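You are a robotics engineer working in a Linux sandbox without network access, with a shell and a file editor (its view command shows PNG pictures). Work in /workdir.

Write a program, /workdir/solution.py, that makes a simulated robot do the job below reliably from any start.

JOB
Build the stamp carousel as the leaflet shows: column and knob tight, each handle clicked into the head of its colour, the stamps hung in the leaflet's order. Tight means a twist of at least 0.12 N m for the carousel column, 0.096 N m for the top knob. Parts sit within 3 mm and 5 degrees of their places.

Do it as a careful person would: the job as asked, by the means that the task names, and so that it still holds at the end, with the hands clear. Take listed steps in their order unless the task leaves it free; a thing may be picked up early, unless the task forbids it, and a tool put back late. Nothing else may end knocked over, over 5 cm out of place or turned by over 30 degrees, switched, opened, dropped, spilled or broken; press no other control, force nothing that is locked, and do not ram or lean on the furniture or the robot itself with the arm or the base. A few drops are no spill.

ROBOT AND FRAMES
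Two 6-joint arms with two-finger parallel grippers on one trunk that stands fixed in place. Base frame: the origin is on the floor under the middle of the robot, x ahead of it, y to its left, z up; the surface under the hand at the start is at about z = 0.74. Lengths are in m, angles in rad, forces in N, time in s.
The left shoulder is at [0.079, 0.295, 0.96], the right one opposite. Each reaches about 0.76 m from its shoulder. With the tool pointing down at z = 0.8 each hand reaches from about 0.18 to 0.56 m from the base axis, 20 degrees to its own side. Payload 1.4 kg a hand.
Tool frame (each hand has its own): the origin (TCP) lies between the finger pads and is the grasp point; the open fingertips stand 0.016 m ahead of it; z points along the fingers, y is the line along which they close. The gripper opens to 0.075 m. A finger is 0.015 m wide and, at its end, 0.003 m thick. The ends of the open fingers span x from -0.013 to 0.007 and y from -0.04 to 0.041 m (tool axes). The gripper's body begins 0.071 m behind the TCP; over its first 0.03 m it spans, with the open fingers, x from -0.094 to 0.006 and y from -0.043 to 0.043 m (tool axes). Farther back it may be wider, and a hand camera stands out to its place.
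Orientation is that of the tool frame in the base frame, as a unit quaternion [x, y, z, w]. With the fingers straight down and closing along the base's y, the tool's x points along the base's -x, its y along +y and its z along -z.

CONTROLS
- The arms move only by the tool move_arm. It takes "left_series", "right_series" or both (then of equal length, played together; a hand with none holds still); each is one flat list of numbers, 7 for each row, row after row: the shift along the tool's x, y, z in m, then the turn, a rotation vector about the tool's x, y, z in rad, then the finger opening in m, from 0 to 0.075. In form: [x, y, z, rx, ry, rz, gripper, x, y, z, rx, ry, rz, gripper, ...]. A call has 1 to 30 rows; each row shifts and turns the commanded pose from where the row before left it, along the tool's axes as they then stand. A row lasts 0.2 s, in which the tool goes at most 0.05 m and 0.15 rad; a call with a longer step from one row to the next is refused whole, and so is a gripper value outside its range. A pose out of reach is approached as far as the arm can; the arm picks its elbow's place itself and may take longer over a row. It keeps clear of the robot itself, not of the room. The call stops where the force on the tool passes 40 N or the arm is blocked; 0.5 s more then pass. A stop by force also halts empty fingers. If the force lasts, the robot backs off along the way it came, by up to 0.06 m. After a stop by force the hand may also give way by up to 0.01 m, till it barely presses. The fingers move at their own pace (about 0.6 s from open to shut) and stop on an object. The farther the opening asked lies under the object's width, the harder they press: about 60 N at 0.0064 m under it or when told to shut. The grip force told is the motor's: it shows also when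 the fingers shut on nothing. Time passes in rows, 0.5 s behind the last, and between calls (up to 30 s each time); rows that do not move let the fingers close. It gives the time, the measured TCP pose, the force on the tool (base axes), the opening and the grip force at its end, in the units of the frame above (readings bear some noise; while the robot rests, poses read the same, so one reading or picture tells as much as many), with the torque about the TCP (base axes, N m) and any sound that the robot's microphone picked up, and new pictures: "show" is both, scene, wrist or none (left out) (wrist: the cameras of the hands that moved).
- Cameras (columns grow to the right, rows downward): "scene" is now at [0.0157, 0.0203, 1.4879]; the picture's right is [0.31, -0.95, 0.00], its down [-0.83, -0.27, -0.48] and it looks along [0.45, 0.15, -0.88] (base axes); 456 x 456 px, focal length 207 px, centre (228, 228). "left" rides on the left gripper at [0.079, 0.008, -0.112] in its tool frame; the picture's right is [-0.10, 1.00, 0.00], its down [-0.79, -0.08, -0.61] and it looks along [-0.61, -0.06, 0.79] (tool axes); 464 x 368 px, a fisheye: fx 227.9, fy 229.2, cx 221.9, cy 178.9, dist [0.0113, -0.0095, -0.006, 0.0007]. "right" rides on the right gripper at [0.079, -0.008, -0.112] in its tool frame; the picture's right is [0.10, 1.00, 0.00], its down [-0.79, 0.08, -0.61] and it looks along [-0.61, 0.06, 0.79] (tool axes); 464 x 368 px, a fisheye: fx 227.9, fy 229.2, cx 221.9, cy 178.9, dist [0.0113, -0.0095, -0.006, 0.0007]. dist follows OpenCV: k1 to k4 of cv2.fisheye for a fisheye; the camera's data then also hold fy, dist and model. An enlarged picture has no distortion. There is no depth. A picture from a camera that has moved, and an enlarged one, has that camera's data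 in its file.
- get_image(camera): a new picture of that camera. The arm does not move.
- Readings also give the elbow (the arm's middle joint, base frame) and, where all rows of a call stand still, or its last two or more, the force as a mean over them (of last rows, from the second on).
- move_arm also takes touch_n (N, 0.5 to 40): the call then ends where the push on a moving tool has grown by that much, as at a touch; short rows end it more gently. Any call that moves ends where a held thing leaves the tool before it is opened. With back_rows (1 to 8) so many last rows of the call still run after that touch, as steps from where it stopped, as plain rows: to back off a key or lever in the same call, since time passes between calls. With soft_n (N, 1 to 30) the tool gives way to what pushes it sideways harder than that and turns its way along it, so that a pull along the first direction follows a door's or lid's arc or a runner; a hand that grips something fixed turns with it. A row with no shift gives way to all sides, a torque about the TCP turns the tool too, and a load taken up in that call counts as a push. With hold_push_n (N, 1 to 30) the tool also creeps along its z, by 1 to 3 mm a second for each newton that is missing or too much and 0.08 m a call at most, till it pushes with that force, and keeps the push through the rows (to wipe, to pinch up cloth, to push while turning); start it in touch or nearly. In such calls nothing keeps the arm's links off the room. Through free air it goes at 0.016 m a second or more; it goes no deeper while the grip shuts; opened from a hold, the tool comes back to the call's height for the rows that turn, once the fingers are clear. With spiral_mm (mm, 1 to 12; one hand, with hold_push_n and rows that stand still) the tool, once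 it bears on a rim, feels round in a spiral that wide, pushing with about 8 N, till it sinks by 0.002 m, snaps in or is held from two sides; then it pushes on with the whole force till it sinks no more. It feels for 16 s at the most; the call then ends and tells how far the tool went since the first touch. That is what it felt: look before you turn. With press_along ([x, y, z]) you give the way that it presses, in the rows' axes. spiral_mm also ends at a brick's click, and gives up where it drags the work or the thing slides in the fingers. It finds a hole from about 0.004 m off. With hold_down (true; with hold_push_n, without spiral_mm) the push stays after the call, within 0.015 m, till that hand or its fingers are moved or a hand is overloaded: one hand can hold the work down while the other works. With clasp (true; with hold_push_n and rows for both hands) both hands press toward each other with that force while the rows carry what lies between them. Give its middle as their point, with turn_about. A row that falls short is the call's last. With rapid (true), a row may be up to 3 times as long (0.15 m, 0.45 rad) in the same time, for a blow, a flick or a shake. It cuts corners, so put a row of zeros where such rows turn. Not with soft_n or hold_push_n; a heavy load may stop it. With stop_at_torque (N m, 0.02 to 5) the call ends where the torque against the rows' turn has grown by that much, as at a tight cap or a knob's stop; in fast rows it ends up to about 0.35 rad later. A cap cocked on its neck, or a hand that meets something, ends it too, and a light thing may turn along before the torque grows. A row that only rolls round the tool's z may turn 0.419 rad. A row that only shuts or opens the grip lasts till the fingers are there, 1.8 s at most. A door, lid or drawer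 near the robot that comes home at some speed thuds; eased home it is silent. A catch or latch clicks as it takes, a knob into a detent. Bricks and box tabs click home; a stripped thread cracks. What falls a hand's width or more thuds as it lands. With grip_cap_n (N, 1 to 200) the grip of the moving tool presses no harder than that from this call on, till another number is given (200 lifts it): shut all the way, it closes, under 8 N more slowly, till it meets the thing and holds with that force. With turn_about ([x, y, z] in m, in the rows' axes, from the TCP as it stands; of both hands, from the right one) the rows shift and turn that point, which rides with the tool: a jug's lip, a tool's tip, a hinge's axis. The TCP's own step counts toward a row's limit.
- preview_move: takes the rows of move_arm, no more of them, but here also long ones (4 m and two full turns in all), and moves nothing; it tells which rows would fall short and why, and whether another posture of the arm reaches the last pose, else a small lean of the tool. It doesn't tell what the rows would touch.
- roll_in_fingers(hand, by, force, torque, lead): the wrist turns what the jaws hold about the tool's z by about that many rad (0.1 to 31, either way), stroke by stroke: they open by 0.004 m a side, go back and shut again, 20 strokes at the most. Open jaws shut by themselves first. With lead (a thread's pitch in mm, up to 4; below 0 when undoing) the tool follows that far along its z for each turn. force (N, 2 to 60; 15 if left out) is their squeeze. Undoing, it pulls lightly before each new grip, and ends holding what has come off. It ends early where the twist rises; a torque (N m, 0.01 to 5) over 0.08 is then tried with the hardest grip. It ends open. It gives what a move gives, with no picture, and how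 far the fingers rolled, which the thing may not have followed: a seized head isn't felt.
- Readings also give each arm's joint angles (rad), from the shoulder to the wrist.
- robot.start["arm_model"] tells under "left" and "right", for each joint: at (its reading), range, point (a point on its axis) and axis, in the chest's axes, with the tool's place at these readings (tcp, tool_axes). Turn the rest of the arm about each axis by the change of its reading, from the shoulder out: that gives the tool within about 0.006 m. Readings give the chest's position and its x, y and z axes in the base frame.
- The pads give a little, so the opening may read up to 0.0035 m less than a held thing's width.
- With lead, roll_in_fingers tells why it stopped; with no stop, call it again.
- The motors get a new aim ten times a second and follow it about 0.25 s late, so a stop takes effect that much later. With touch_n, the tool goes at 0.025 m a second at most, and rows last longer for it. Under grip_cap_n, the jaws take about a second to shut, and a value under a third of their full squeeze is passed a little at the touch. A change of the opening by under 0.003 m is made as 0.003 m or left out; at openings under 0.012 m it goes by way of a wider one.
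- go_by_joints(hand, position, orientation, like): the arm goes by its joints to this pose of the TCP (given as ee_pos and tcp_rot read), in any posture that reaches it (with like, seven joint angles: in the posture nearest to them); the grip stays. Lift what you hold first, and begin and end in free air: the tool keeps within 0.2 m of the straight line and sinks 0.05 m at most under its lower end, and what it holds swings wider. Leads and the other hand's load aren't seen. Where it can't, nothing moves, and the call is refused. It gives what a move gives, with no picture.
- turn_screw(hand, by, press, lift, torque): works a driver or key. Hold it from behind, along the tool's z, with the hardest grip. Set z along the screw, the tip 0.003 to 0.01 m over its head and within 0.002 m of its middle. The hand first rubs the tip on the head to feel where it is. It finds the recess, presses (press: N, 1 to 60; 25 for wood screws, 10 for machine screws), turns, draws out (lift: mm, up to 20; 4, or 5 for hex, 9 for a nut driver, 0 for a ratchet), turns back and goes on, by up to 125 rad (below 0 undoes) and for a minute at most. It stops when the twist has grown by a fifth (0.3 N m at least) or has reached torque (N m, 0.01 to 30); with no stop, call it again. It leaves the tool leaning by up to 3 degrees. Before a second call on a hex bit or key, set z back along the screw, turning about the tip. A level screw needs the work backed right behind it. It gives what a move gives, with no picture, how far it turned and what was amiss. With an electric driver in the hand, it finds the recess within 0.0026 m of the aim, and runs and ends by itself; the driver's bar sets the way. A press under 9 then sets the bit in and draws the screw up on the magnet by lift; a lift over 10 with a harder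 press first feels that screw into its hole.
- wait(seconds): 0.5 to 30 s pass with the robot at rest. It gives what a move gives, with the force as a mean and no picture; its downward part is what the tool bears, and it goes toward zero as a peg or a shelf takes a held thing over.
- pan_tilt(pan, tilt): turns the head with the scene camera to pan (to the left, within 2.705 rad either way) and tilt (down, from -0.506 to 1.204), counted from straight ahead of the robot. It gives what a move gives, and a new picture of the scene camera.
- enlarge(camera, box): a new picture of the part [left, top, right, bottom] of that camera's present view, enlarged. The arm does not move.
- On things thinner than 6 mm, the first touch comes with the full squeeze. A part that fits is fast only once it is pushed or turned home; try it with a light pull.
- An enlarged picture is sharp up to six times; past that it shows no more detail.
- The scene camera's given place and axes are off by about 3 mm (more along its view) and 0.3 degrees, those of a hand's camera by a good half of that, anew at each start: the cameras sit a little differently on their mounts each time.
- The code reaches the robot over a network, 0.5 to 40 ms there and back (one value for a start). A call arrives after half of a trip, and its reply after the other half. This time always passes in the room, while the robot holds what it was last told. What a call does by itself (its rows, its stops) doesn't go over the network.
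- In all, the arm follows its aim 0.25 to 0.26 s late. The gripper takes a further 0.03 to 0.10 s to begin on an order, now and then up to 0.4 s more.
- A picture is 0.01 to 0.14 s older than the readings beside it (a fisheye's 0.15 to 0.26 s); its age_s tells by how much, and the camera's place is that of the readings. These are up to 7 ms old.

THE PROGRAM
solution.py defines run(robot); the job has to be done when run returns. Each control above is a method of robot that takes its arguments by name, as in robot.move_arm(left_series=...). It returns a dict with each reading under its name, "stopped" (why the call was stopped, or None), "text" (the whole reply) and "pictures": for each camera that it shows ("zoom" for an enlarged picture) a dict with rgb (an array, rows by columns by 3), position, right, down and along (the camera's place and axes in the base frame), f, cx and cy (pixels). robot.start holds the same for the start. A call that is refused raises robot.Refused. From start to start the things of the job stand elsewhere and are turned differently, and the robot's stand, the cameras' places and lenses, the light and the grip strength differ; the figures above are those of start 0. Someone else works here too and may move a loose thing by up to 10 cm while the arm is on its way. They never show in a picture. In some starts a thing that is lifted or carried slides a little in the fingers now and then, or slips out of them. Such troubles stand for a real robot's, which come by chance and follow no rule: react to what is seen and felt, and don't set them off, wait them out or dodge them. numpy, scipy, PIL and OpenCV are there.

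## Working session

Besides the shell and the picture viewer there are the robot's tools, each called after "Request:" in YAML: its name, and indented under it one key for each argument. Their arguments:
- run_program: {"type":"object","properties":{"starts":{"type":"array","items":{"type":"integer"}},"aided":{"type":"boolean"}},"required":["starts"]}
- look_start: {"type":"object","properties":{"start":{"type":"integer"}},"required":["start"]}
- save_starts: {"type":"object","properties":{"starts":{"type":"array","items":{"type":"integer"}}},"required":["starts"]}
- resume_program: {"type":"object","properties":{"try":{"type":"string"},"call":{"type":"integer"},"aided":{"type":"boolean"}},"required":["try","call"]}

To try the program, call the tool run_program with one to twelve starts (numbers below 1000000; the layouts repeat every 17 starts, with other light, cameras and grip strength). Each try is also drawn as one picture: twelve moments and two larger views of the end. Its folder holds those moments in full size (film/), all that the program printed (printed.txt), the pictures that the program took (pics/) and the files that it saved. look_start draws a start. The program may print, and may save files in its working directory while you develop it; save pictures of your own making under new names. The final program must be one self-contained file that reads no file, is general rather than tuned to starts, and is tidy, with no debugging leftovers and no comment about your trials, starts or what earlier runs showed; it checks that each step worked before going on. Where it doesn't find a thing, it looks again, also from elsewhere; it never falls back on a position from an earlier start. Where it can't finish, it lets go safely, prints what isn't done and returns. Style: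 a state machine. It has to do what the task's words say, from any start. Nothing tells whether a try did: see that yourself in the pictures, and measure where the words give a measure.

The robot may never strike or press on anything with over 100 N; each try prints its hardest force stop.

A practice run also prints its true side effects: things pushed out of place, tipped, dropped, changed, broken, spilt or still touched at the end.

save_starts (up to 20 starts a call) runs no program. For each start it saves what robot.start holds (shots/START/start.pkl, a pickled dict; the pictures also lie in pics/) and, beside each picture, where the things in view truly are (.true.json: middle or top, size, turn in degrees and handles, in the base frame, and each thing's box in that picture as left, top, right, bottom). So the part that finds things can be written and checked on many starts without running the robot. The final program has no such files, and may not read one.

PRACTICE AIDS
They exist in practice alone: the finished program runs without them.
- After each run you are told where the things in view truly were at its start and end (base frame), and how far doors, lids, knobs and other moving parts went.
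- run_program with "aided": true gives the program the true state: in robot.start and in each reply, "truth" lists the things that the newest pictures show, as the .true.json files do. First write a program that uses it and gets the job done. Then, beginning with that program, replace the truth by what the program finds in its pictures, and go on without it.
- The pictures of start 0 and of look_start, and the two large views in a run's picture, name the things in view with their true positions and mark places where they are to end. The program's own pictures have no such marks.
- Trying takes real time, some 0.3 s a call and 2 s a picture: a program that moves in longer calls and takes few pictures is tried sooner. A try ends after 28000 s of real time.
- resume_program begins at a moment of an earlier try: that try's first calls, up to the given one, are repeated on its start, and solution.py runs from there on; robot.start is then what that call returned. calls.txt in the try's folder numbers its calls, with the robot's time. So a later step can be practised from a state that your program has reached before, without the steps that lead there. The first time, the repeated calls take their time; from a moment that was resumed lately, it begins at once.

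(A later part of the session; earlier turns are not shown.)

```bash
cd /workdir/dev; cat src/10_geometry.py src/15_shapes.py
```

```text
from collections import Counter
from contextlib import contextmanager, suppress
from enum import Enum
from functools import cache, cached_property

import cv2
import numpy as np
from scipy.spatial.transform import Rotation as Rot

TABLE = 0.74
UP = np.array([0.0, 0.0, 1.0])


# ---------------------------------------------------------------- geometry

def norm(v):
    return np.linalg.norm(v, axis=-1)


def unit(v):
    v = np.asarray(v, float)
    return v / np.maximum(norm(v), 1e-12)[..., None]


def flat(v):
    return np.asarray(v, float) * [1, 1, 0]


def bearing(angle):
    return np.stack([np.cos(angle), np.sin(angle), 0 * np.asarray(angle, float)], -1)


def rot(v):
    return Rot.from_rotvec(v).as_matrix()


def rotvec(R):
    return Rot.from_matrix(R).as_rotvec()


def pose(R=np.eye(3), p=(0, 0, 0)):
    R, p = np.asarray(R), np.asarray(p)
    T = np.zeros(np.broadcast_shapes(R.shape[:-2], p.shape[:-1]) + (4, 4))
    T[..., :3, :3], T[..., :3, 3], T[..., 3, 3] = R, p, 1
    return T


def inv(T):
    R = np.swapaxes(T[..., :3, :3], -1, -2)
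    return pose(R, -(R @ T[..., :3, 3:])[..., 0])


def carry(T, P):
    return np.asarray(P) @ T[:3, :3].T + T[:3, 3]


def shifted(T, by):
    return pose(p=by) @ T


def moved(T, twist, about):
    """T after a shift (twist[:3]) and a turn (twist[3:]) about a point."""
    R = rot(twist[3:])
    return pose(R, about + twist[:3] - R @ about) @ T


def turned(T, turn, about):
    return moved(T, np.r_[0, 0, 0, turn], about)


def swing(a, b):
    """The least turn that takes direction a to direction b."""
    axis = np.cross(a, b)
    return unit(axis) * np.arctan2(norm(axis), a @ b)


def best_first(entries):
    return sorted([entry for entry in entries if entry[0] > -np.inf], key=lambda entry: -entry[0])


def beside(P, a, b):
    """How far points are from the stretch between a and b, seen from above."""
    P, way = flat(P - a), flat(b - a)
    return norm(P - np.clip(P @ way / max(way @ way, 1e-9), 0, 1)[..., None] * way)


def slant(T):
    return np.arccos(np.clip(T[2, 2], -1, 1))


def slide(A, B, about=(0, 0, 0), step=0.01):
    """Poses from A to B, with a point (in their own frame) on a straight line."""
    turn = rotvec(B[:3, :3] @ A[:3, :3].T)
    p, q = carry(A, about), carry(B, about)
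    count = int(max(norm(q - p) / step, norm(turn) / (8 * step))) + 1
    return np.array([moved(A, np.r_[q - p, turn] * t, p) for t in np.arange(1, count + 1) / count])


# ---------------------------------------------------------------- kinematics

SHOULDER = {'left': np.array([0.06, 0.3, 0.96]), 'right': np.array([0.06, -0.3, 0.96])}
UPPER, FORE, FORE_BEND = 0.264, np.hypot(0.245, 0.06), np.arctan2(0.06, 0.245)
WRIST, HAND = 0.074, np.array([0.044, 0.0, 0.1663])
LOWEST = np.array([-2.5, -1.536, 0.42, -1.536, -1.536, -2.059])
HIGHEST = np.array([2.5, 2.059, 3.054, 1.536, 1.536, 2.059])


def chain(side, a):
    """Tool pose, and a point and the axis of each joint, for joint angles of shape (..., 6)."""
    a = np.asarray(a, float)
    out, across = bearing(a[..., 0]), bearing(a[..., 0] + np.pi / 2)
    a2, a3, a4, a5, a6 = (a[..., j, None] for j in range(1, 6))

    def ray(angle):
        return np.sin(angle) * out + np.cos(angle) * UP

    shoulder = SHOULDER[side] + 0.02 * out
    elbow = shoulder + UPPER * ray(a2)
    wrist = elbow + FORE * ray(a2 + a3 - FORE_BEND)
    u, k = ray(a2 + a3 + a4), ray(a2 + a3 + a4 - np.pi / 2)
    centre = wrist + WRIST * u
    z = np.cos(a5) * u + np.sin(a5) * across
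    x = -np.cos(a6) * k - np.sin(a6) * (np.cos(a5) * across - np.sin(a5) * u)
    R = np.stack([x, np.cross(z, x), z], -1)
    points = np.stack([SHOULDER[side] + 0 * out, shoulder, elbow, wrist, centre, centre], -2)
    return pose(R, centre + R @ HAND), points, np.stack([UP + 0 * out, across, across, across, k, -z], -2)


def jacobian(side, a, point=None):
    T, points, axes = chain(side, a)
    return np.vstack([np.cross(axes, (T[:3, 3] if point is None else point) - points).T, axes.T])


def inverse_chain(side, T):
    """Elbow-up joint angles for tool poses of shape (..., 4, 4); NaN where out of reach."""
    x, z = T[..., :3, 0], T[..., :3, 2]
    d = T[..., :3, 3] - T[..., :3, :3] @ HAND - SHOULDER[side]
    a1 = np.arctan2(d[..., 1], d[..., 0])
    out, across = bearing(a1), bearing(a1 + np.pi / 2)
    a5 = np.arcsin(np.clip((z * across).sum(-1), -1, 1))
    pitch = np.arctan2((z * out).sum(-1), z[..., 2]) % (2 * np.pi)
    s, c = np.sin(pitch), np.cos(pitch)
    r, h = (d * out).sum(-1) - 0.02 - WRIST * s, d[..., 2] - WRIST * c
    cosine = (r * r + h * h - UPPER ** 2 - FORE ** 2) / (2 * UPPER * FORE)
    bend = np.arccos(np.where(np.abs(cosine) <= 1, cosine, np.nan))
    a2 = np.arctan2(r, h) - np.arctan2(FORE * np.sin(bend), UPPER + FORE * cosine)
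    xo, xa, xu = (x * out).sum(-1), (x * across).sum(-1), x[..., 2]
    a6 = np.arctan2(np.sin(a5) * (s * xo + c * xu) - np.cos(a5) * xa, c * xo - s * xu)
    return np.stack([a1, a2, bend + FORE_BEND, pitch - a2 - bend - FORE_BEND, a5, a6], -1)


def gravity_load(side, a):
    """Rough torque of the arm's own weight at each joint."""
    T, p, axes = chain(side, a)
    centres = np.array([(p[1] + p[2]) / 2, (p[2] + p[3]) / 2, (p[3] + p[4]) / 2, p[4], carry(T, [-0.04, 0, -0.08])])
    beyond = np.array([1.3, 1.0, 0.45, 0.35, 0.7]) * 9.81 * (np.arange(1, 6) >= np.arange(6)[:, None])
    return (np.cross(beyond @ centres - beyond.sum(1)[:, None] * p, -UP) * axes).sum(1)


def read_joints(side, reply):
    """Motor angles, sharpened by the finer readings of the tool and the elbow."""
    s, q = (1 if side == 'right' else -1), reply[side + '_joint angles']
    q = np.array([s * q[0], q[1], q[3], q[4], s * (np.pi / 2 - q[5]), -s * q[6]])
    T, points, axes = chain(side, q)
    J, elbow = jacobian(side, q), np.zeros((3, 6))
    elbow[:, :2] = np.cross(axes[:2], points[2] - points[:2]).T
    turn = rotvec(Rot.from_quat(reply[side + '_tcp_rot']).as_matrix() @ T[:3, :3].T)
    A = np.vstack([7 * J[:3], J[3:], 7 * elbow, np.eye(6)])
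    b = np.r_[7 * (reply[side + '_ee_pos'] - T[:3, 3]), turn, 7 * (reply[side + '_elbow'] - points[2]), np.zeros(6)]
    return q + np.linalg.lstsq(A, b, rcond=None)[0]


def camera_mount(side):
    s = 1 if side == 'left' else -1
    right, along = unit([-0.0975 * s, 0.9952, 0]), np.array([-0.6094, -0.0597 * s, 0.7906])
    along = unit(along - right * (right @ along))
    return pose(np.column_stack([right, np.cross(along, right), along]), [0.079, 0.0077 * s, -0.1127])


def tool_axes(heading, lean=0.0):
    """Tool pointing down, its camera on the side away from the heading, its tip leaning to the heading."""
    heading, lean = np.broadcast_arrays(np.asarray(heading, float), np.asarray(lean, float))
    y = bearing(heading + np.pi / 2)
    z = np.sin(lean)[..., None] * bearing(heading) - np.cos(lean)[..., None] * UP
    return np.stack([np.cross(y, z), y, z], -1)


# Slices through a finger: z, x of its front and back edge, y of its inner and outer face.
FINGER = np.array([(16, 4, -6, 0, 2.5), (5, 5, -12, 0, 4.5), (-10, 5, -21, 0, 8), (-33, 6, -49, 1, 19),
                   (-50, 6, -84, 2, 27), (-62, 6, -97, 2, 29)]) / 1000


def hand_blocks(opening):
    """The hand as convex blocks of corner points, in the tool frame."""
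    blocks = [np.array([(x, y, z) for x in (0.006, -0.097) for y in (-0.055, 0.055) for z in (-0.06, -0.085)])]
    for s in (1, -1):
        rings = [[(x, s * (opening / 2 + y), z) for x in (x0, x1) for y in (y0, y1)] for z, x0, x1, y0, y1 in FINGER]
        blocks += [np.array(a + b) for a, b in zip(rings, rings[1:])]
    return blocks


# ---------------------------------------------------------------- shapes of the parts

def strokes(lines, step):
    """Points and tangents along straight lines given by their ends."""
    P, D = [np.zeros((0, 3))], [np.zeros((0, 3))]
    for a, b in np.asarray(lines, float):
        count = int(np.clip(norm(b - a) / step, 0, 40))
        P.append(a + (b - a) * ((np.arange(count) + 0.5) / max(count, 1))[:, None])
        D.append(np.tile(unit(b - a), (count, 1)))
    return np.vstack(P), np.vstack(D)


class Round:
    """A solid of revolution about z. Its outline runs from bottom to top; all sizes are given in mm.

    rims are the mouths of holes (facing up or down) and steps, bulb is the height of its thickest place, tilts are the ways it can rest."""

    CELL, ROOM = 0.0005, 0.04

    def __init__(self, outline, rims=(), bulb=0, tilts=(0,)):
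        self.outline = np.array(outline, float) / 1000
        self.rims = np.array(rims, float).reshape(-1, 3) / [1000, 1000, 1]
        self.bulb, self.tilts = bulb / 1000 * UP, np.radians(tilts)
        self.length, self.radius = self.outline[-1, 1], self.outline[:, 0].max()
        self.middle, self.size = UP * self.length / 2, np.hypot(self.radius, self.length / 2)
        self.ends = np.array([0 * UP, self.length * UP])
        step = np.diff(self.outline, axis=0)
        self.sides, self.normals = norm(step), unit(np.c_[step[:, 1], -step[:, 0]])
        self.levels = self.outline[:, 1] + np.arange(len(self.outline)) * 1e-9
        cells = np.stack(np.meshgrid(np.arange(0, self.radius + self.ROOM, self.CELL),
                                     np.arange(-self.ROOM, self.length + self.ROOM, self.CELL), indexing='ij'), -1)
        off = cells[:, :, None] - self.outline[:-1]
        off -= step * np.clip((off * step).sum(-1) / self.sides ** 2, 0, 1)[..., None]
        self.field = norm(off).min(-1) * np.where(cells[..., 0] < self.radius_at(cells[..., 1]), -1, 1)

    def radius_at(self, z):
        return np.interp(z, self.levels, self.outline[:, 0], left=-1, right=-1)

    def distance(self, P):
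        cell = np.stack([np.hypot(P[..., 0], P[..., 1]), P[..., 2] + self.ROOM], -1) / self.CELL
        kept = np.clip(cell, 0, np.array(self.field.shape) - 1)
        index = kept.round().astype(int)
        return self.field[index[..., 0], index[..., 1]] + norm(cell - kept) * self.CELL * 0.8

    def resting(self, tilt, yaw, floor=TABLE):
        """Its pose at rest with the bulb over the origin; yaw is the way that its bottom end points."""
        T = pose(rot(UP * yaw) @ rot([0, -tilt, 0]))
        return shifted(T, UP * (floor - self.lowest(T)) - flat(carry(T, self.bulb)))

    def lowest(self, T):
        r, z = self.outline.T
        return T[2, 3] + np.min(z * T[2, 2] - r * np.hypot(T[2, 0], T[2, 1]))

    def blocks(self):
        """Convex blocks of corner points that make up the solid."""
        ring = bearing(np.linspace(0, 2 * np.pi, 32, endpoint=False))
        rings = [r * ring + z * UP for r, z in self.outline[1:-1]]
        return [np.vstack(pair) for pair in zip(rings, rings[1:])]

    @cached_property
    def skin(self):
        step = 0.012
        P = strokes([(r0 * bearing(0) + z0 * UP, r1 * bearing(0) + z1 * UP)
                     for (r0, z0), (r1, z1) in zip(self.outline, self.outline[1:])], step)[0][:, ::2]
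        return np.vstack([r * bearing(np.linspace(0, 2 * np.pi, int(4 + 3 * r / step) * 2, endpoint=False)) + z * UP
                          for r, z in np.vstack([P, self.outline[1:-1]])])

    def hides(self, P, eye, margin=0.0):
        """Whether the solid lies between the eye and each point (own frame)."""
        way = unit(eye - P)
        nearest = ((self.middle - P) * way).sum(1)
        lo, hi = np.maximum(nearest - self.size, 0.0008), np.minimum(nearest + self.size, norm(eye - P))
        tried = (hi > lo) & (norm(P + nearest[:, None] * way - self.middle) < self.size + margin)
        t = lo[tried, None] + (hi - lo)[tried, None] * np.linspace(0, 1, 64) ** 1.5
        Q = P[tried, None] + t[..., None] * way[tried, None]
        tried[tried] = (np.hypot(Q[..., 0], Q[..., 1]) < self.radius_at(Q[..., 2]) + margin).any(1)
        return tried

    def edges(self, eye, step):
        """Points and tangents of the edges seen from the eye (own frame); the solid lies to their right."""
        P, D = [], []
        er, ea = np.hypot(eye[0], eye[1]), np.arctan2(eye[1], eye[0])

        def circle(r):
            return ea + np.linspace(0, 2 * np.pi, int(np.clip(2 * np.pi * r / step, 12, 140)), endpoint=False)

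        def add(r, z, a, out, upright=False):
            P.append(np.c_[r * np.cos(a), r * np.sin(a), z + 0 * a])
            along = out[0] * UP - out[1] * bearing(a) if upright else bearing(a + np.pi / 2)
            D.append(along * np.sign((np.cross(along, out[0] * bearing(a) + out[1] * UP) * (eye - P[-1])).sum(1))[:, None])

        for i, (r, z) in enumerate(self.outline[1:-1], 1):
            n0, n1 = self.normals[i - 1], self.normals[i]
            a = circle(r)
            w0, w1 = ((n[0] * (er * np.cos(a - ea) - r) + n[1] * (eye[2] - z)) * side / norm(eye)
                      for n, side in zip((n0, n1), self.sides[i - 1:]))
            if n0[0] * n1[1] - n0[1] * n1[0] > 0:
                add(r, z, a[(w0 * w1 < 0) | (np.minimum(w0, w1) > step) & (n0 @ n1 < 0.35)], n0 + n1)
        for i, n in enumerate(self.normals):
            (r0, z0), (r1, z1) = self.outline[i:i + 2]
            c = (r0 - n[1] * (eye[2] - z0) / n[0]) / max(er, 1e-9) if n[0] > 0.05 else 2
            count = int(self.sides[i] / step * np.hypot(er, 1e-9) / norm(eye))
            if abs(c) < 1 and count:
                t = (np.arange(count) + 0.5) / count
                for side in (1, -1):
                    add(r0 + t * (r1 - r0), z0 + t * (z1 - z0), ea + side * np.arccos(c) + 0 * t, n, True)
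        for r, z, facing in self.rims:
            if not facing or (eye[2] - z) * facing > 0.15 * er:
                add(r, z, circle(r), (-1, 0) if facing else (0, 1))
        P, D = np.vstack(P), np.vstack(D)
        seen = ~self.hides(P, eye, -0.0001)
        return P[seen], D[seen]


class Wheel(Round):
    """The disc with its hub and its six slots, the first of them along x."""

    SLOT = np.array([(79.5, -9.5, 0), (76, -6.2, 0), (52, -6.2, 0), (52, 6.2, 0), (76, 6.2, 0), (79.5, 9.5, 0)]) / 1000
    THICK = 0.004

    def edges(self, eye, step):
        P, D = super().edges(eye, step)
        keep = (np.hypot(P[:, 0], P[:, 1]) < 0.07) | (np.cos(6 * np.arctan2(P[:, 1], P[:, 0])) < 0.7)
        lines = []
        for k in range(6):
            corners = self.SLOT @ rot(UP * k * np.pi / 3).T
            for a, b in zip(corners, corners[1:]):
                faces = np.cross(b - a, UP) @ (eye - a) > 0
                lines.append(np.array([a, b]) + UP * self.THICK * (faces != (eye[2] > 0)))
        Q, E = strokes(lines, step)
        seen = ~self.hides(Q + UP * 0.005, eye)
        return np.vstack([P[keep], Q[seen]]), np.vstack([D[keep], E[seen]])


class Slab:
    """A box centred over its origin, with ellipses (x, y and half axes) marked on its top; sizes in mm."""

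    def __init__(self, size, marks):
        self.half, self.marks = np.array(size) / 2000, np.array(marks) / 1000
        self.middle, self.size = self.half * UP, norm(self.half)
        self.bulb, self.ends = self.middle, np.array([-self.half, self.half])

    def distance(self, P):
        out = np.abs(P - self.middle) - self.half
        return norm(np.maximum(out, 0)) + np.minimum(out.max(-1), 0)

    def blocks(self):
        return [self.middle + self.half * [(x, y, z) for x in (1, -1) for y in (1, -1) for z in (1, -1)]]

    def hides(self, P, eye, margin=0.0):
        t = (self.middle + np.array([self.half, -self.half])[:, None] - P) / (unit(eye - P) + 1e-12)
        return np.minimum(t.max(0).min(1), norm(eye - P)) > np.maximum(t.min(0).max(1), 0.0008)

    def edges(self, eye, step):
        lines, seen = [], eye - self.middle
        for along in range(3):
            i, j = (along + 1) % 3, (along + 2) % 3
            for si, sj in ((1, 1), (1, -1), (-1, 1), (-1, -1)):
                wi = (si * seen[i] - self.half[i]) / norm(seen) * 2 * self.half[j]
                wj = (sj * seen[j] - self.half[j]) / norm(seen) * 2 * self.half[i]
                if wi * wj < 0 or min(wi, wj) > step:
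                    corner = np.zeros((2, 3))
                    corner[:, i], corner[:, j], corner[:, along] = si, sj, (1, -1)
                    lines.append(self.middle + self.half * corner)
        P, D = strokes(lines, step)
        for x, y, a, b in self.marks if seen[2] > 0 else ():
            t = np.linspace(0, 2 * np.pi, int(np.clip(6 * a / step, 8, 40)), endpoint=False)
            P = np.vstack([P, bearing(t) * [a, b, 0] + [x, y, 2 * self.half[2]]])
            D = np.vstack([D, unit(bearing(t + np.pi / 2) * [a, b, 0])])
        return P, D


HEAD = Round([(0, 0), (14, 0), (14, 1.5), (15, 1.5), (15, 23.7), (0, 23.7)], [(4.5, 23.7, 1)], 12, (0, 180, 90))
HANDLE = Round([(0, 0), (2.6, 0), (3.8, 1.4), (3.8, 10), (8.7, 10), (8.7, 13.8), (4.9, 13.8), (4.9, 40), (10.7, 40),
                (13, 46), (13, 57.5), (8.2, 62), (0, 64.8)], (), 51.5, (83.1,))
STAMP = Round([(0, 0), (14, 0), (14, 1.5), (15, 1.5), (15, 23.7), (8.7, 23.7), (8.7, 27.5), (4.9, 27.5), (4.9, 53.7), (10.7, 53.7),
               (13, 59.7), (13, 71.2), (8.2, 75.7), (0, 78.5)], (), 65.2, (0, 91.5))
COLUMN = Round([(0, 0), (15, 0), (15, 14), (9, 20), (9, 95), (5, 95), (5, 129.3), (4.4, 130), (2.7, 130), (2.7, 141),
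                (1.9, 142), (0, 142)], [(4.5, 0, -1), (15, 14, 0), (9, 20, 0), (9, 95, 0)], 60, (0, 94.2))
KNOB = Round([(0, 0), (9.6, 0), (9.6, 14), (14, 14), (14.7, 15.2), (14.7, 26.3), (12.7, 28), (0, 28)], (), 18, (0, 180, 90))
COLLAR = Round([(0, 0), (11.9, 0), (11.9, 11), (0, 11)], [(5.5, 11, 1), (5.5, 0, -1)], 5.5, (0, 90))
FOOT = Round([(0, 0), (55.5, 0), (55.5, 11.7), (54.8, 12.7), (53, 13.3), (14, 22), (3.9, 22), (3.9, 32), (3, 34), (0, 34)])
WHEEL = Wheel([(0, 0), (80, 0), (80, 4), (14, 4), (14, 24), (0, 24)], [(5.5, 24, 1)])
CAROUSEL = Round([(0, 0), (56, 0), (56, 67), (75, 67), (81, 117), (73, 147), (15, 158), (0, 158)])
BLOCK = Slab((110, 180, 16), [(x, y, 4.5, 4.5) for x in (31, -31) for y in (65, 0, -65)])
LEAFLET = Slab((300, 422, 2), [(68, 164, 22, 36), (-106, -119.5, 34, 34)])
LEAFLET_LEAN = 0.534

# The heights on a head at which a handle is clear of it, meets it and is home.
PEG_CLEAR, PEG_MEETS, PEG_HOME = 0.031, 0.0237, 0.0137
```

```bash
cd /workdir/dev; cat src/20_vision.py; cat src/25_finding.py
```

```text
# ---------------------------------------------------------------- seeing

GAMMA = 1.5


class View:
    """A picture with its camera; T is the camera's pose (x right, y down, z along)."""

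    CONTRAST = np.float32([[0.58, 1.1, 0.6], [0.58, -1.1, 0.6], [0.58, 0, -1.2]]) / GAMMA

    def __init__(self, picture, T=None):
        self.rgb = picture['rgb']
        axes = np.column_stack([picture['right'], picture['down'], picture['along']])
        self.told = pose(Rot.from_matrix(axes).as_matrix(), picture['position'])
        self.T = self.told if T is None else T
        self.f = np.array([picture['f'], picture.get('fy', picture['f'])])
        self.c = np.array([picture['cx'], picture['cy']]) - 0.5
        self.dist = picture['dist'] if picture.get('model') == 'fisheye' else None
        self.size = np.array(self.rgb.shape[1::-1])
        self.light = cv2.GaussianBlur((self.rgb.astype(np.float32) + 25) ** GAMMA, (0, 0), 0.8)
        self.blind = np.zeros(self.rgb.shape[:2], bool)

    def project(self, P):
        d = (np.asarray(P) - self.T[:3, 3]) @ self.T[:3, :3]
        if self.dist is None:
            return self.c + self.f * d[..., :2] / np.maximum(d[..., 2:], 1e-4)
        r = np.linalg.norm(d[..., :2], axis=-1, keepdims=True) + 1e-12
        t = np.arctan2(r, d[..., 2:])
        return self.c + self.f * d[..., :2] / r * t * np.polyval([*self.dist[::-1], 1], np.minimum(t, 1.5) ** 2)

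    def ray(self, uv):
        m = (np.asarray(uv, float) - self.c) / self.f
        if self.dist is None:
            d = np.concatenate([m, np.ones_like(m[..., :1])], -1)
        else:
            t = r = np.linalg.norm(m, axis=-1, keepdims=True) + 1e-12
            for _ in range(5):
                t = r / np.polyval([*self.dist[::-1], 1], t * t)
            d = np.concatenate([m / r * np.sin(t), np.cos(t)], -1)
        return d / np.linalg.norm(d, axis=-1, keepdims=True) @ self.T[:3, :3].T

    def at_height(self, uv, z):
        d = self.ray(uv)
        return self.T[:3, 3] + d * ((z - self.T[2, 3]) / d[..., 2:])

    def shows(self, uv, border=2):
        ok = np.all((uv >= border) & (uv < self.size - 1 - border), axis=-1)
        ij = np.clip(np.nan_to_num(uv), 0, self.size - 1).round().astype(int)
        return ok & ~self.blind[ij[..., 1], ij[..., 0]]

    def cover(self, blocks, T):
        """The pixels that convex blocks cover, as a window of the picture and a mask in it."""
        if self.dist is not None:
            blocks = [np.concatenate([(b[:, None] * t + b * (1 - t)).reshape(-1, 3) for t in (0.5, 0.25)])
                      if len(b) == 8 else b for b in blocks]
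        corners = [np.clip(self.project(carry(T, block)), -3000, 3000) for block in blocks]
        low = np.clip(np.vstack(corners).min(0) - 8, 0, self.size - 1).astype(int)
        high = np.clip(np.vstack(corners).max(0) + 9, low + 1, self.size).astype(int)
        mask = np.zeros((high - low)[::-1], np.uint8)
        for uv in corners:
            cv2.fillConvexPoly(mask, cv2.convexHull((16 * (uv - low)).astype(np.int32)), 1, shift=4)
        return np.s_[low[1]:high[1], low[0]:high[0]], mask

    def mask(self, blocks, T, rim=2):
        window, mask = self.cover(blocks, T)
        self.blind[window] |= grown(mask, rim)

    def mask_hand(self, tool, opening):
        self.mask(hand_blocks(opening), tool, int(1.5 + 0.008 * self.f[0]))
        if self.dist is not None:
            self.blind[int(self.c[1] + 0.45 * self.f[1]):] = True

    def sample(self, uv):
        uv = uv.astype(np.float32)
        return cv2.remap(self.light, uv[..., 0], uv[..., 1], cv2.INTER_LINEAR, borderMode=cv2.BORDER_REPLICATE)

    @cached_property
    def slopes(self):
        """For twelve directions, how much of an edge runs across each, and how much the light rises along it."""
        tones = np.log(self.light) @ self.CONTRAST
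        gx, gy = cv2.Sobel(tones, -1, 1, 0) / 8, cv2.Sobel(tones, -1, 0, 1) / 8
        xx, xy, yy = (gx * gx).sum(2), (gx * gy).sum(2), (gy * gy).sum(2)
        angle, size = 0.5 * np.arctan2(2 * xy, xx - yy), np.sqrt(xx + yy)
        size = np.maximum(size - cv2.GaussianBlur(size, (0, 0), 1.5), 0)
        size = size / (size + 0.006) * ~self.blind
        maps = np.empty((12, 2, *size.shape), np.float32)
        for layers, way in zip(maps, np.arange(12, dtype=np.float32) * np.pi / 12):
            edge = size * np.cos(2 * (angle - way)).clip(-0.5, 1) ** 3
            rise = edge.clip(0) * np.sign(gx[..., 0] * np.cos(way) + gy[..., 0] * np.sin(way))
            layers[:] = [cv2.GaussianBlur(layer, (0, 0), 1.1) for layer in (edge, rise)]
        return maps

    def matches(self, uv, normal, low, high):
        """How well edge points match at every second shift from low to high."""
        total = np.zeros(((high - low) // 2 + 1)[::-1], np.float32)
        for corner, way in zip(uv.round().astype(int) + low, ways(normal) % 12):
            skip = np.maximum(0, (1 - corner) // 2)
            u, v = corner + 2 * skip
            target = total[skip[1]:, skip[0]:]
            edge = self.slopes[way, 0, v:v + 2 * target.shape[0]:2, u:u + 2 * target.shape[1]:2]
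            target[:edge.shape[0], :edge.shape[1]] += edge
        return total / max(len(uv), 1)

    def match(self, shape, T, shifts, others=()):
        """How well the shape's edges match at each shift in space.

        The shiny column is known best by its steps and by the shade along its sides."""
        P, uv, normal = contour(self, shape, T, others, 3.0)
        u, v = np.clip(self.project(P + shifts[:, None]).round().astype(int), 0, self.size - 1).transpose(2, 0, 1)
        way = ways(normal)
        edge = self.slopes[way % 12, 0, v, u]
        if shape is not COLUMN:
            return edge.sum(1) / max(len(P), 20)
        step = np.abs(normal @ unit(np.subtract(*self.project(carry(T, [0.1 * UP, 0 * UP]))))) > 0.5
        side = edge + np.where(way < 12, -0.35, 0.35) * self.slopes[way % 12, 1, v, u]
        return (2 * edge[:, step].sum(1) / max(step.sum(), 20) + side[:, ~step].sum(1) / max((~step).sum(), 20)) / 3

    def agreement(self, shape, T, others=()):
        """The share of the shape's edge points at which the picture has an edge that runs the same way."""
        _, uv, normal = contour(self, shape, T, others, 3.0)
        if not len(uv):
            return 0.0
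        offset, strength = find_edges(self, uv, normal, 2)
        at, aside = uv + offset[:, None] * normal, np.c_[normal[:, 1], -normal[:, 0]]
        cross = norm(np.diff(np.log(self.sample(np.stack([at - aside, at + aside], 1))), axis=1) @ self.CONTRAST)[:, 0] / 2
        good = np.clip((strength - 2 * cross) / 0.012, 0, 1) * np.exp(-0.5 * (offset / 1.2) ** 2)
        return good.sum() / max(len(uv), 12)


def ways(normal):
    return np.round(np.arctan2(normal[:, 1], normal[:, 0]) / np.pi * 12).astype(int) % 24


def grown(mask, by):
    return cv2.dilate(mask.astype(np.uint8), cv2.getStructuringElement(cv2.MORPH_ELLIPSE, (2 * by + 1,) * 2)) > 0


def peaks(values, apart, count):
    """The pixels of the highest values that lie apart, with these values."""
    values, found = values.copy(), []
    for _ in range(count):
        _, best, _, at = cv2.minMaxLoc(values)
        found.append((np.array(at), best))
        cv2.circle(values, at, apart, -1, -1)
    return found


def contour(view, shape, T, others=(), spacing=4.0):
    """The shape's visible edge points in space, their pixels and their normals in the picture."""
    eye = carry(inv(T), view.T[:3, 3])
    P, D = shape.edges(eye, spacing * norm(eye) / view.f[0])
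    P, D = carry(T, P), D @ T[:3, :3].T
    keep = view.shows(view.project(P))
    for other, To in others:
        if To is not T and keep.any():
            back = inv(To)
            keep[keep] = ~other.hides(carry(back, P[keep]), carry(back, view.T[:3, 3]), 0.0005)
    P, uv = P[keep], view.project(P[keep])
    along = unit(view.project(P + 1e-4 * D[keep]) - uv)
    return P, uv, np.c_[along[:, 1], -along[:, 0]]


def contours(view, items, others=(), spacing=4.0):
    found = [contour(view, shape, T, [*others, *items], spacing) for shape, T in items]
    return [np.concatenate(x) for x in zip(*found)]


def search(views, shape, T, reach, turns=(0,), others=(), step=0.0012):
    """The best match of the shape's edges among level shifts and turns of T, and its pose."""
    span = np.arange(-int(reach / step), int(reach / step) + 1) * step
    shifts = np.stack(np.meshgrid(span, span, [0]), -1).reshape(-1, 3)
    found = []
    for turn in turns if np.sin(slant(T)) > 0.1 or type(shape) is not Round else (0,):
        tried = turned(T, UP * turn, carry(T, shape.bulb))
        match = np.mean([view.match(shape, tried, shifts, others) for view in views], 0)
        found.append((match.max(), shifted(tried, shifts[match.argmax()])))
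    return max(found, key=lambda entry: entry[0])


def find_edges(view, uv, normal, reach):
    """How far along its normal each point lies from the best edge, and that edge's strength."""
    s = np.arange(-reach - 2, reach + 2.01, 0.5)
    line = uv[:, None] + s[None, :, None] * normal[:, None]
    aside = np.c_[normal[:, 1], -normal[:, 0]][:, None]
    light = sum(view.sample(line + k * aside) for k in (-1.2, 0, 1.2))
    tones = light / light.mean(1, keepdims=True) @ view.CONTRAST
    slope = np.linalg.norm(tones[:, 4:] - tones[:, :-4], axis=2) / 2
    s = s[2:-2]
    slope *= view.shows(line[:, 2:-2], 1)
    mid = slope[:, 1:-1]
    peak = (mid >= slope[:, :-2]) & (mid > slope[:, 2:])
    merit = peak * np.sqrt(mid) * np.exp(-0.5 * (s[1:-1] / (0.8 * reach)) ** 2)
    k, rows = merit.argmax(1) + 1, np.arange(len(uv))
    a, b, c = slope[rows, k - 1], slope[rows, k], slope[rows, k + 1]
    return s[k] + 0.25 * np.clip((c - a) / np.maximum(2 * b - a - c, 1e-9), -1, 1), b * (merit.max(1) > 0)


def edge_rows(view, P, uv, normal, about, reach):
    """Weighted least-squares rows that tie a twist of the points to the edges found."""
    offset, strength = find_edges(view, uv, normal, reach)
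    g = np.stack([np.einsum('ij,ij->i', view.project(P + 1e-5 * e) - uv, normal) / 1e-5 for e in np.eye(3)], 1)
    return np.c_[g, np.cross(P - about, g)], offset, np.clip((strength - 0.008) / 0.04, 0, 1)


def solve_robust(J, offset, weight, info, pull, scale):
    x = np.zeros(J.shape[1])
    for k in range(5):
        w = weight / (1 + ((offset - J @ x) / (scale * (2.5, 1.5, 1, 1, 1)[k])) ** 2) ** 2 / (3 * scale) ** 2
        H = J.T @ (w[:, None] * J)
        x = np.linalg.solve(H + info, J.T @ (w * offset) + info @ pull)
    return x, H


def fit(views, items, about, sigma, others=(), reaches=(8, 5, 3, 2), frame=np.eye(3), M=np.eye(4)):
    """The rigid motion, with spread sigma about a point, that lays the items' edges on the pictures', sought from M on.

    Also gives the share of edge points that were found, and how firmly they fix the motion."""
    B = np.kron(np.eye(2), frame)
    info = B @ np.diag(1 / np.square(sigma)) @ B.T
    support, H = 0.0, np.zeros((6, 6))
    for reach in reaches:
        centre = carry(M, about)
        seen = [(view, contours(view, [(shape, M @ T) for shape, T in items], others)) for view in views]
        rows = [edge_rows(view, *edges, centre, reach) for view, edges in seen if len(edges[0])]
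        if not rows:
            return M, 0.0, H
        J, offset, weight = (np.concatenate(x) for x in zip(*rows))
        x, H = solve_robust(J, offset, weight, info, -np.r_[centre - about, rotvec(M[:3, :3])], max(0.6, reach / 4))
        M = moved(M, x, centre)
        support = np.sum((weight > 0.15) & (np.abs(offset - J @ x) < 1.2)) / max(len(J), 12)
    return M, support, H


def locate(view, items, others, reach):
    """How well and how firmly the things in a picture fix its camera's pose, and that pose.

    The given pose may be off by reach pixels; by a few only if that is 0."""
    def turn_to(roll):
        view.T = given @ pose(rot(UP * roll))
        _, uv, normal = contours(view, items, others)
        near = np.array([reach, reach])
        spot, match = peaks(view.matches(uv, normal, -near, near), 1, 1)[0]
        if not len(uv):
            return 0.0, given
        return match, turned(view.T, swing(view.ray(uv.mean(0) + 2 * spot - near), view.ray(uv.mean(0))), view.T[:3, 3])

    given, found = view.T, []
    starts = best_first([turn_to(roll) for roll in np.linspace(-0.003, 0.003, 1 + reach // 10 * 2) * reach])[:3] if reach else [(1, given)]
    view.T, sigma = given, np.repeat([0.002, 0.008], 3) * (1 + reach / 7)
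    for _, start in starts:
        M, support, H = fit([view], items, given[:3, 3], sigma, others, (12, 10, 8, 5, 3, 2, 2) if reach > 12 else (6, 4, 3, 2, 2),
                            M=given @ inv(start))
        found.append((support, 9 * H, inv(M) @ given))
    return best_first(found)[0]
# ---------------------------------------------------------------- finding the parts

ORDER = ('red', 'orange', 'yellow', 'green', 'blue', 'purple')
SMALL = 0.045

# The ranges of hue, saturation and brightness, all against the grey of the table.
PAINT = {'red': (-14, 9, 0.35, 1, 0, 9), 'orange': (10, 26, 0.48, 1, 0, 9), 'yellow': (36, 62, 0.45, 1, 0, 9),
         'green': (105, 165, 0.28, 1, 0, 9), 'blue': (205, 230, 0.42, 1, 0, 9), 'purple': (240, 290, 0.26, 1, 0, 9),
         'brass': (33, 56, 0.4, 1, 0, 9), 'wood': (23, 38, 0.22, 0.53, 0, 9), 'black': (-60, 300, 0, 0.35, 0, 0.55),
         'grey': (-60, 300, 0, 0.35, 0, 0.82), 'steel': (-60, 300, 0, 0.3, 0.5, 9), 'paper': (-60, 300, 0, 1, 0, 9)}


class Part:
    """A thing on the table: its pose (None while unknown), and whether it belongs to the carousel yet."""

    def __init__(self, name, shape, colour, T=None):
        self.name, self.shape, self.colour = name, shape, colour
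        self.T, self.built, self.misses = T, shape is FOOT, []

    @property
    def item(self):
        return self.shape, self.T

    @property
    def place(self):
        return carry(self.T, self.shape.bulb)

    def trust(self, T):
        """Less than 1 for a pose at which the hand's camera has looked for the part in vain."""
        return 0.7 ** sum(apart(self.shape, T, missed) < 0.005 for missed in self.misses)


def apart(shape, A, B):
    """How far a part is in one pose from where it is in another."""
    return norm(carry(A, shape.ends) - carry(B, shape.ends)).max()


def painted(hsv, colour):
    h0, h1, s0, s1, v0, v1 = PAINT[colour]
    hue, saturation, value = (hsv[..., 0] + 60) % 360 - 60, hsv[..., 1], hsv[..., 2]
    return (h0 <= hue) & (hue <= h1) & (s0 <= saturation) & (saturation <= s1) & (v0 <= value) & (value <= v1)


class Plan(View):
    """Pictures from one place joined into one that looks straight down."""

    PIXEL, NEAR, FAR = 0.001, np.array([0.1, -0.52]), np.array([0.98, 0.64])

    def __init__(self, views):
        eye = views[0].T[:3, 3]
        height, width = ((self.FAR - self.NEAR) / self.PIXEL).round().astype(int)
        cy, cx = (self.FAR - eye[:2]) / self.PIXEL
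        picture = dict(right=(0, -1, 0), down=(-1, 0, 0), along=(0, 0, -1), position=eye, cx=cx, cy=cy,
                       f=(eye[2] - TABLE - 0.012) / self.PIXEL, rgb=np.zeros((8, 8, 3)))
        super().__init__(picture)
        P = self.at_height(np.stack(np.meshgrid(np.arange(0, width, 4), np.arange(0, height, 4)), -1) + 1.5, TABLE)
        total = np.zeros((height, width, 4), np.float32)
        for view in views:
            uv = cv2.resize(view.project(P).clip(-999, 999).astype(np.float32), (width, height))
            inside = np.pad(~view.blind[1:-1, 1:-1], 1).astype(np.uint8)
            share = (cv2.distanceTransform(inside, cv2.DIST_L1, 3) * (view.f[0] / views[0].f[0]) ** 3)[..., None]
            total += cv2.remap(np.dstack([view.rgb * share, share]).astype(np.float32), uv, None, cv2.INTER_LINEAR)
        super().__init__({**picture, 'rgb': total[..., :3] / (total[..., 3:] + 1e-6)})
        self.blind = grown(total[..., 3] < 0.5, 3)
        self.taken = self.blind.copy()

    @cached_property
    def hsv(self):
        """Hue, saturation and brightness against the bare table nearby."""
        (u0, v0), (u1, v1) = self.project([(0.58, 0.35, TABLE), (0.3, -0.25, TABLE)]).astype(int)
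        grey = np.median(self.rgb[v0:v1, u0:u1][~self.blind[v0:v1, u0:u1]][::7], 0)
        hsv = cv2.cvtColor(cv2.GaussianBlur((self.rgb / grey).astype(np.float32), (0, 0), 1), cv2.COLOR_RGB2HSV)
        saturation, value, level = hsv[::8, ::8, 1], hsv[::8, ::8, 2], 1.0
        for _ in range(4):
            bare = np.exp(-(np.log(value / level + 1e-6) / 0.2) ** 2 - (saturation / 0.12) ** 2) * ~self.blind[::8, ::8]
            level = (cv2.GaussianBlur(bare * value, (0, 0), 7) + 1e-3) / (cv2.GaussianBlur(bare, (0, 0), 7) + 1e-3)
        hsv[..., 2] /= cv2.resize(level, tuple(self.size))
        return hsv

    def claim(self, shape, T):
        window, mask = self.cover(shape.blocks(), T)
        self.taken[window] |= grown(mask, 1) & (shape is not BLOCK)
        self.slopes[(..., *window)] *= 1 - 0.8 * grown(mask, 2)

    def put(self, shape, T, uv):
        """T shifted level till the shape's bulb shows at a pixel."""
        bulb = carry(T, shape.bulb)
        return shifted(T, self.at_height(uv, bulb[2]) - bulb)

    def filling(self, mask, shape, T):
        """How much of the shape's cover the mask fills, and how much of the mask spills round it."""
        window, cover = self.cover(shape.blocks(), T)
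        area = max(cover.sum(), 1)
        return (mask[window] & cover).sum() / area, (mask[window] & grown(cover, 4) & (cover == 0)).sum() / area

    def by_colour(self, shape, poses, mask):
        """Likely poses of a small part, from the blobs of its colour."""
        _, labels, stats, _ = cv2.connectedComponentsWithStats(grown(~grown(~mask, 5), 5).astype(np.uint8))
        blobs = (labels > 0) & (stats[:, cv2.CC_STAT_AREA] < 5000)[labels]
        depth = cv2.GaussianBlur(cv2.distanceTransform(blobs.astype(np.uint8), cv2.DIST_L2, 5), (0, 0), 2)
        spots = [uv for uv, size in peaks(depth, 20, 20) if size > 0.45 * shape.radius / self.PIXEL]
        tried = [self.put(shape, T, uv) for uv in spots for T in poses]
        found = [search([self], shape, T, 0.008, step=0.002) for T in tried if self.filling(mask, shape, T)[0] > 0.45]
        return [((match + np.subtract(*self.filling(mask, shape, T)) / 2) * usual(shape, T), T) for match, T in found]

    def by_edges(self, shape, poses, mask, others):
        """Likely poses of a large part, from edges that match its own on all its sides."""
        inner = np.pad(mask[60:-60, 80:-80], [(60, 60), (80, 80)])
        found, share = [], cv2.blur(inner.astype(np.float32), (31, 31))[::2, ::2] ** 2
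        if shape is COLUMN:
            spots = self.project([T[:3, 3] for other, T in others if other is not LEAFLET]).astype(np.int32)
            away = cv2.distanceTransform(cv2.fillConvexPoly(np.ones_like(mask, np.uint8), cv2.convexHull(spots), 0), cv2.DIST_L2, 3)
            share /= 1 + (away[::2, ::2] * self.PIXEL / 0.12) ** 4
        for T in poses:
            _, uv, normal = contour(self, shape, T, spacing=5)
            at = self.project(carry(T, shape.bulb)).round().astype(int)
            long, wide = np.linalg.svd(uv - uv.mean(0), full_matrices=False)[2]
            side = np.where(np.abs(normal @ long) > 0.6, 0, np.sign((uv - uv.mean(0)) @ wide))
            match = np.prod([self.matches(uv[side == k], normal[side == k], -at, self.size - 1 - at).clip(0.01)
                             for k in (-1, 0, 1)], 0) ** (1 / 3) * share
            found += [(merit, self.put(shape, T, 2 * spot)) for spot, merit in peaks(match, 12, 3)]
        return found

    def paint_of(self, part):
        mask = painted(self.hsv, part.colour) & ~self.taken
        if part.shape.size < SMALL and part.colour != 'black':
            mask = ~grown(~grown(mask, 6), 6) & ~self.taken
        return mask

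    def judge(self, shape, T, others, mask):
        """How well (0 to 1) the picture bears out a pose near T, and that pose."""
        small = shape.size < SMALL
        match, T = search([self], shape, T, 0.004 if small else 0.013, np.linspace(-0.06, 0.06, 7) * (1 + small), others)
        if shape is not COLUMN:
            sigma = [0.01, 0.01, 1e-5, 1e-4, 1e-4, 0.2]
            T = fit([self], [(shape, T)], carry(T, shape.bulb), sigma, others, (3, 2, 2))[0] @ T
            match = (self.agreement(shape, T, others) + 2 * match) / 4
        fill, spill = self.filling(mask, shape, T)
        return 2 * match * min(1, (fill - small * spill) / 0.8), T

    def stacked(self, shape, T, others):
        """T, raised along the line of sight where it would lie inside one of the large parts."""
        large = [item for item in others if item[0] in (BLOCK, WHEEL, FOOT) and item[1][2, 3] < TABLE + 0.01]
        for up in np.arange(0, 0.03, 0.002) if large and shape in (HEAD, HANDLE, STAMP, KNOB, COLLAR) else ():
            sight = self.T[:3, 3] - carry(T, shape.bulb)
            raised = shifted(T, sight * up / sight[2])
            if min(other.distance(carry(inv(To) @ raised, shape.skin)).min() for other, To in large) > (-0.001 if up else -0.005):
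                return raised
        return T

    def find(self, part, others, likely=()):
        """Of the poses at rest and the likely ones, the one that the picture bears out best, after its merit."""
        shape, mask = part.shape, self.paint_of(part)
        if shape.size < SMALL:
            found = self.by_colour(shape, rests(shape), mask)
        else:
            found = self.by_edges(shape, rests(shape), mask, others)
        poses = [self.stacked(shape, T, others) for _, T in best_first(found)[:24 if shape is COLUMN else 6]]
        found = [self.judge(shape, T, others, mask) for T in poses]
        found = [(merit * usual(shape, T), T) for merit, T in found]
        found += [self.judge(shape, T, others, mask) for T in likely if self.filling(mask, shape, T)[0] > 0.45]
        return best_first([(0.0, None)] + [(merit * part.trust(T), T) for merit, T in found])[0]

    def shows_bulb(self, part, T):
        """Whether the part's colour shows where its bulb would be."""
        u, v = self.project(carry(T, part.shape.bulb)).round().astype(int)
        return painted(self.hsv[v - 9:v + 10, u - 9:u + 10], part.colour).sum() > 120

    def hidden(self, part, others):
        """The share of the part's edges that is out of sight."""
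        return 1 - len(contour(self, *part.item, others)[0]) / max(len(contour(self, *part.item)[0]), 1)


def usual(shape, T):
    """Less than 1 for a way of resting that the part seldom has."""
    odd = shape in (HEAD, KNOB, COLLAR) and slant(T) > 0.3 or shape is COLUMN and slant(T) < 0.3
    return 0.8 if odd or isinstance(shape, Round) and shape.lowest(T) > TABLE + 0.001 else 1.0


def rests(shape):
    """The ways that a part may be at rest, each somewhere in the middle of the table."""
    middle = np.array([0.45, 0.1, 0])
    if shape is LEAFLET:
        lean = pose(rot([0, LEAFLET_LEAN - np.pi / 2, 0]), TABLE * UP) @ pose(p=[shape.half[0], 0, 0])
        return [pose(rot(UP * yaw), (x, 0.2, 0)) @ lean for yaw in np.linspace(-0.15, 0.15, 7) for x in (0.58, 0.65)]
    if shape is BLOCK or shape is WHEEL:
        yaws = np.linspace(-0.4, 0.4, 17) if shape is BLOCK else np.arange(12) * np.pi / 36
        return [pose(rot(UP * yaw), middle + TABLE * UP) for yaw in yaws]
    count = {COLUMN: 72, KNOB: 12, COLLAR: 8}.get(shape, 30)
    poses = [shape.resting(tilt, yaw) for tilt in shape.tilts
             for yaw in np.arange(count if np.sin(tilt) > 0.1 else 1) * 2 * np.pi / count]
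    return [shifted(T, middle) for T in poses]
```

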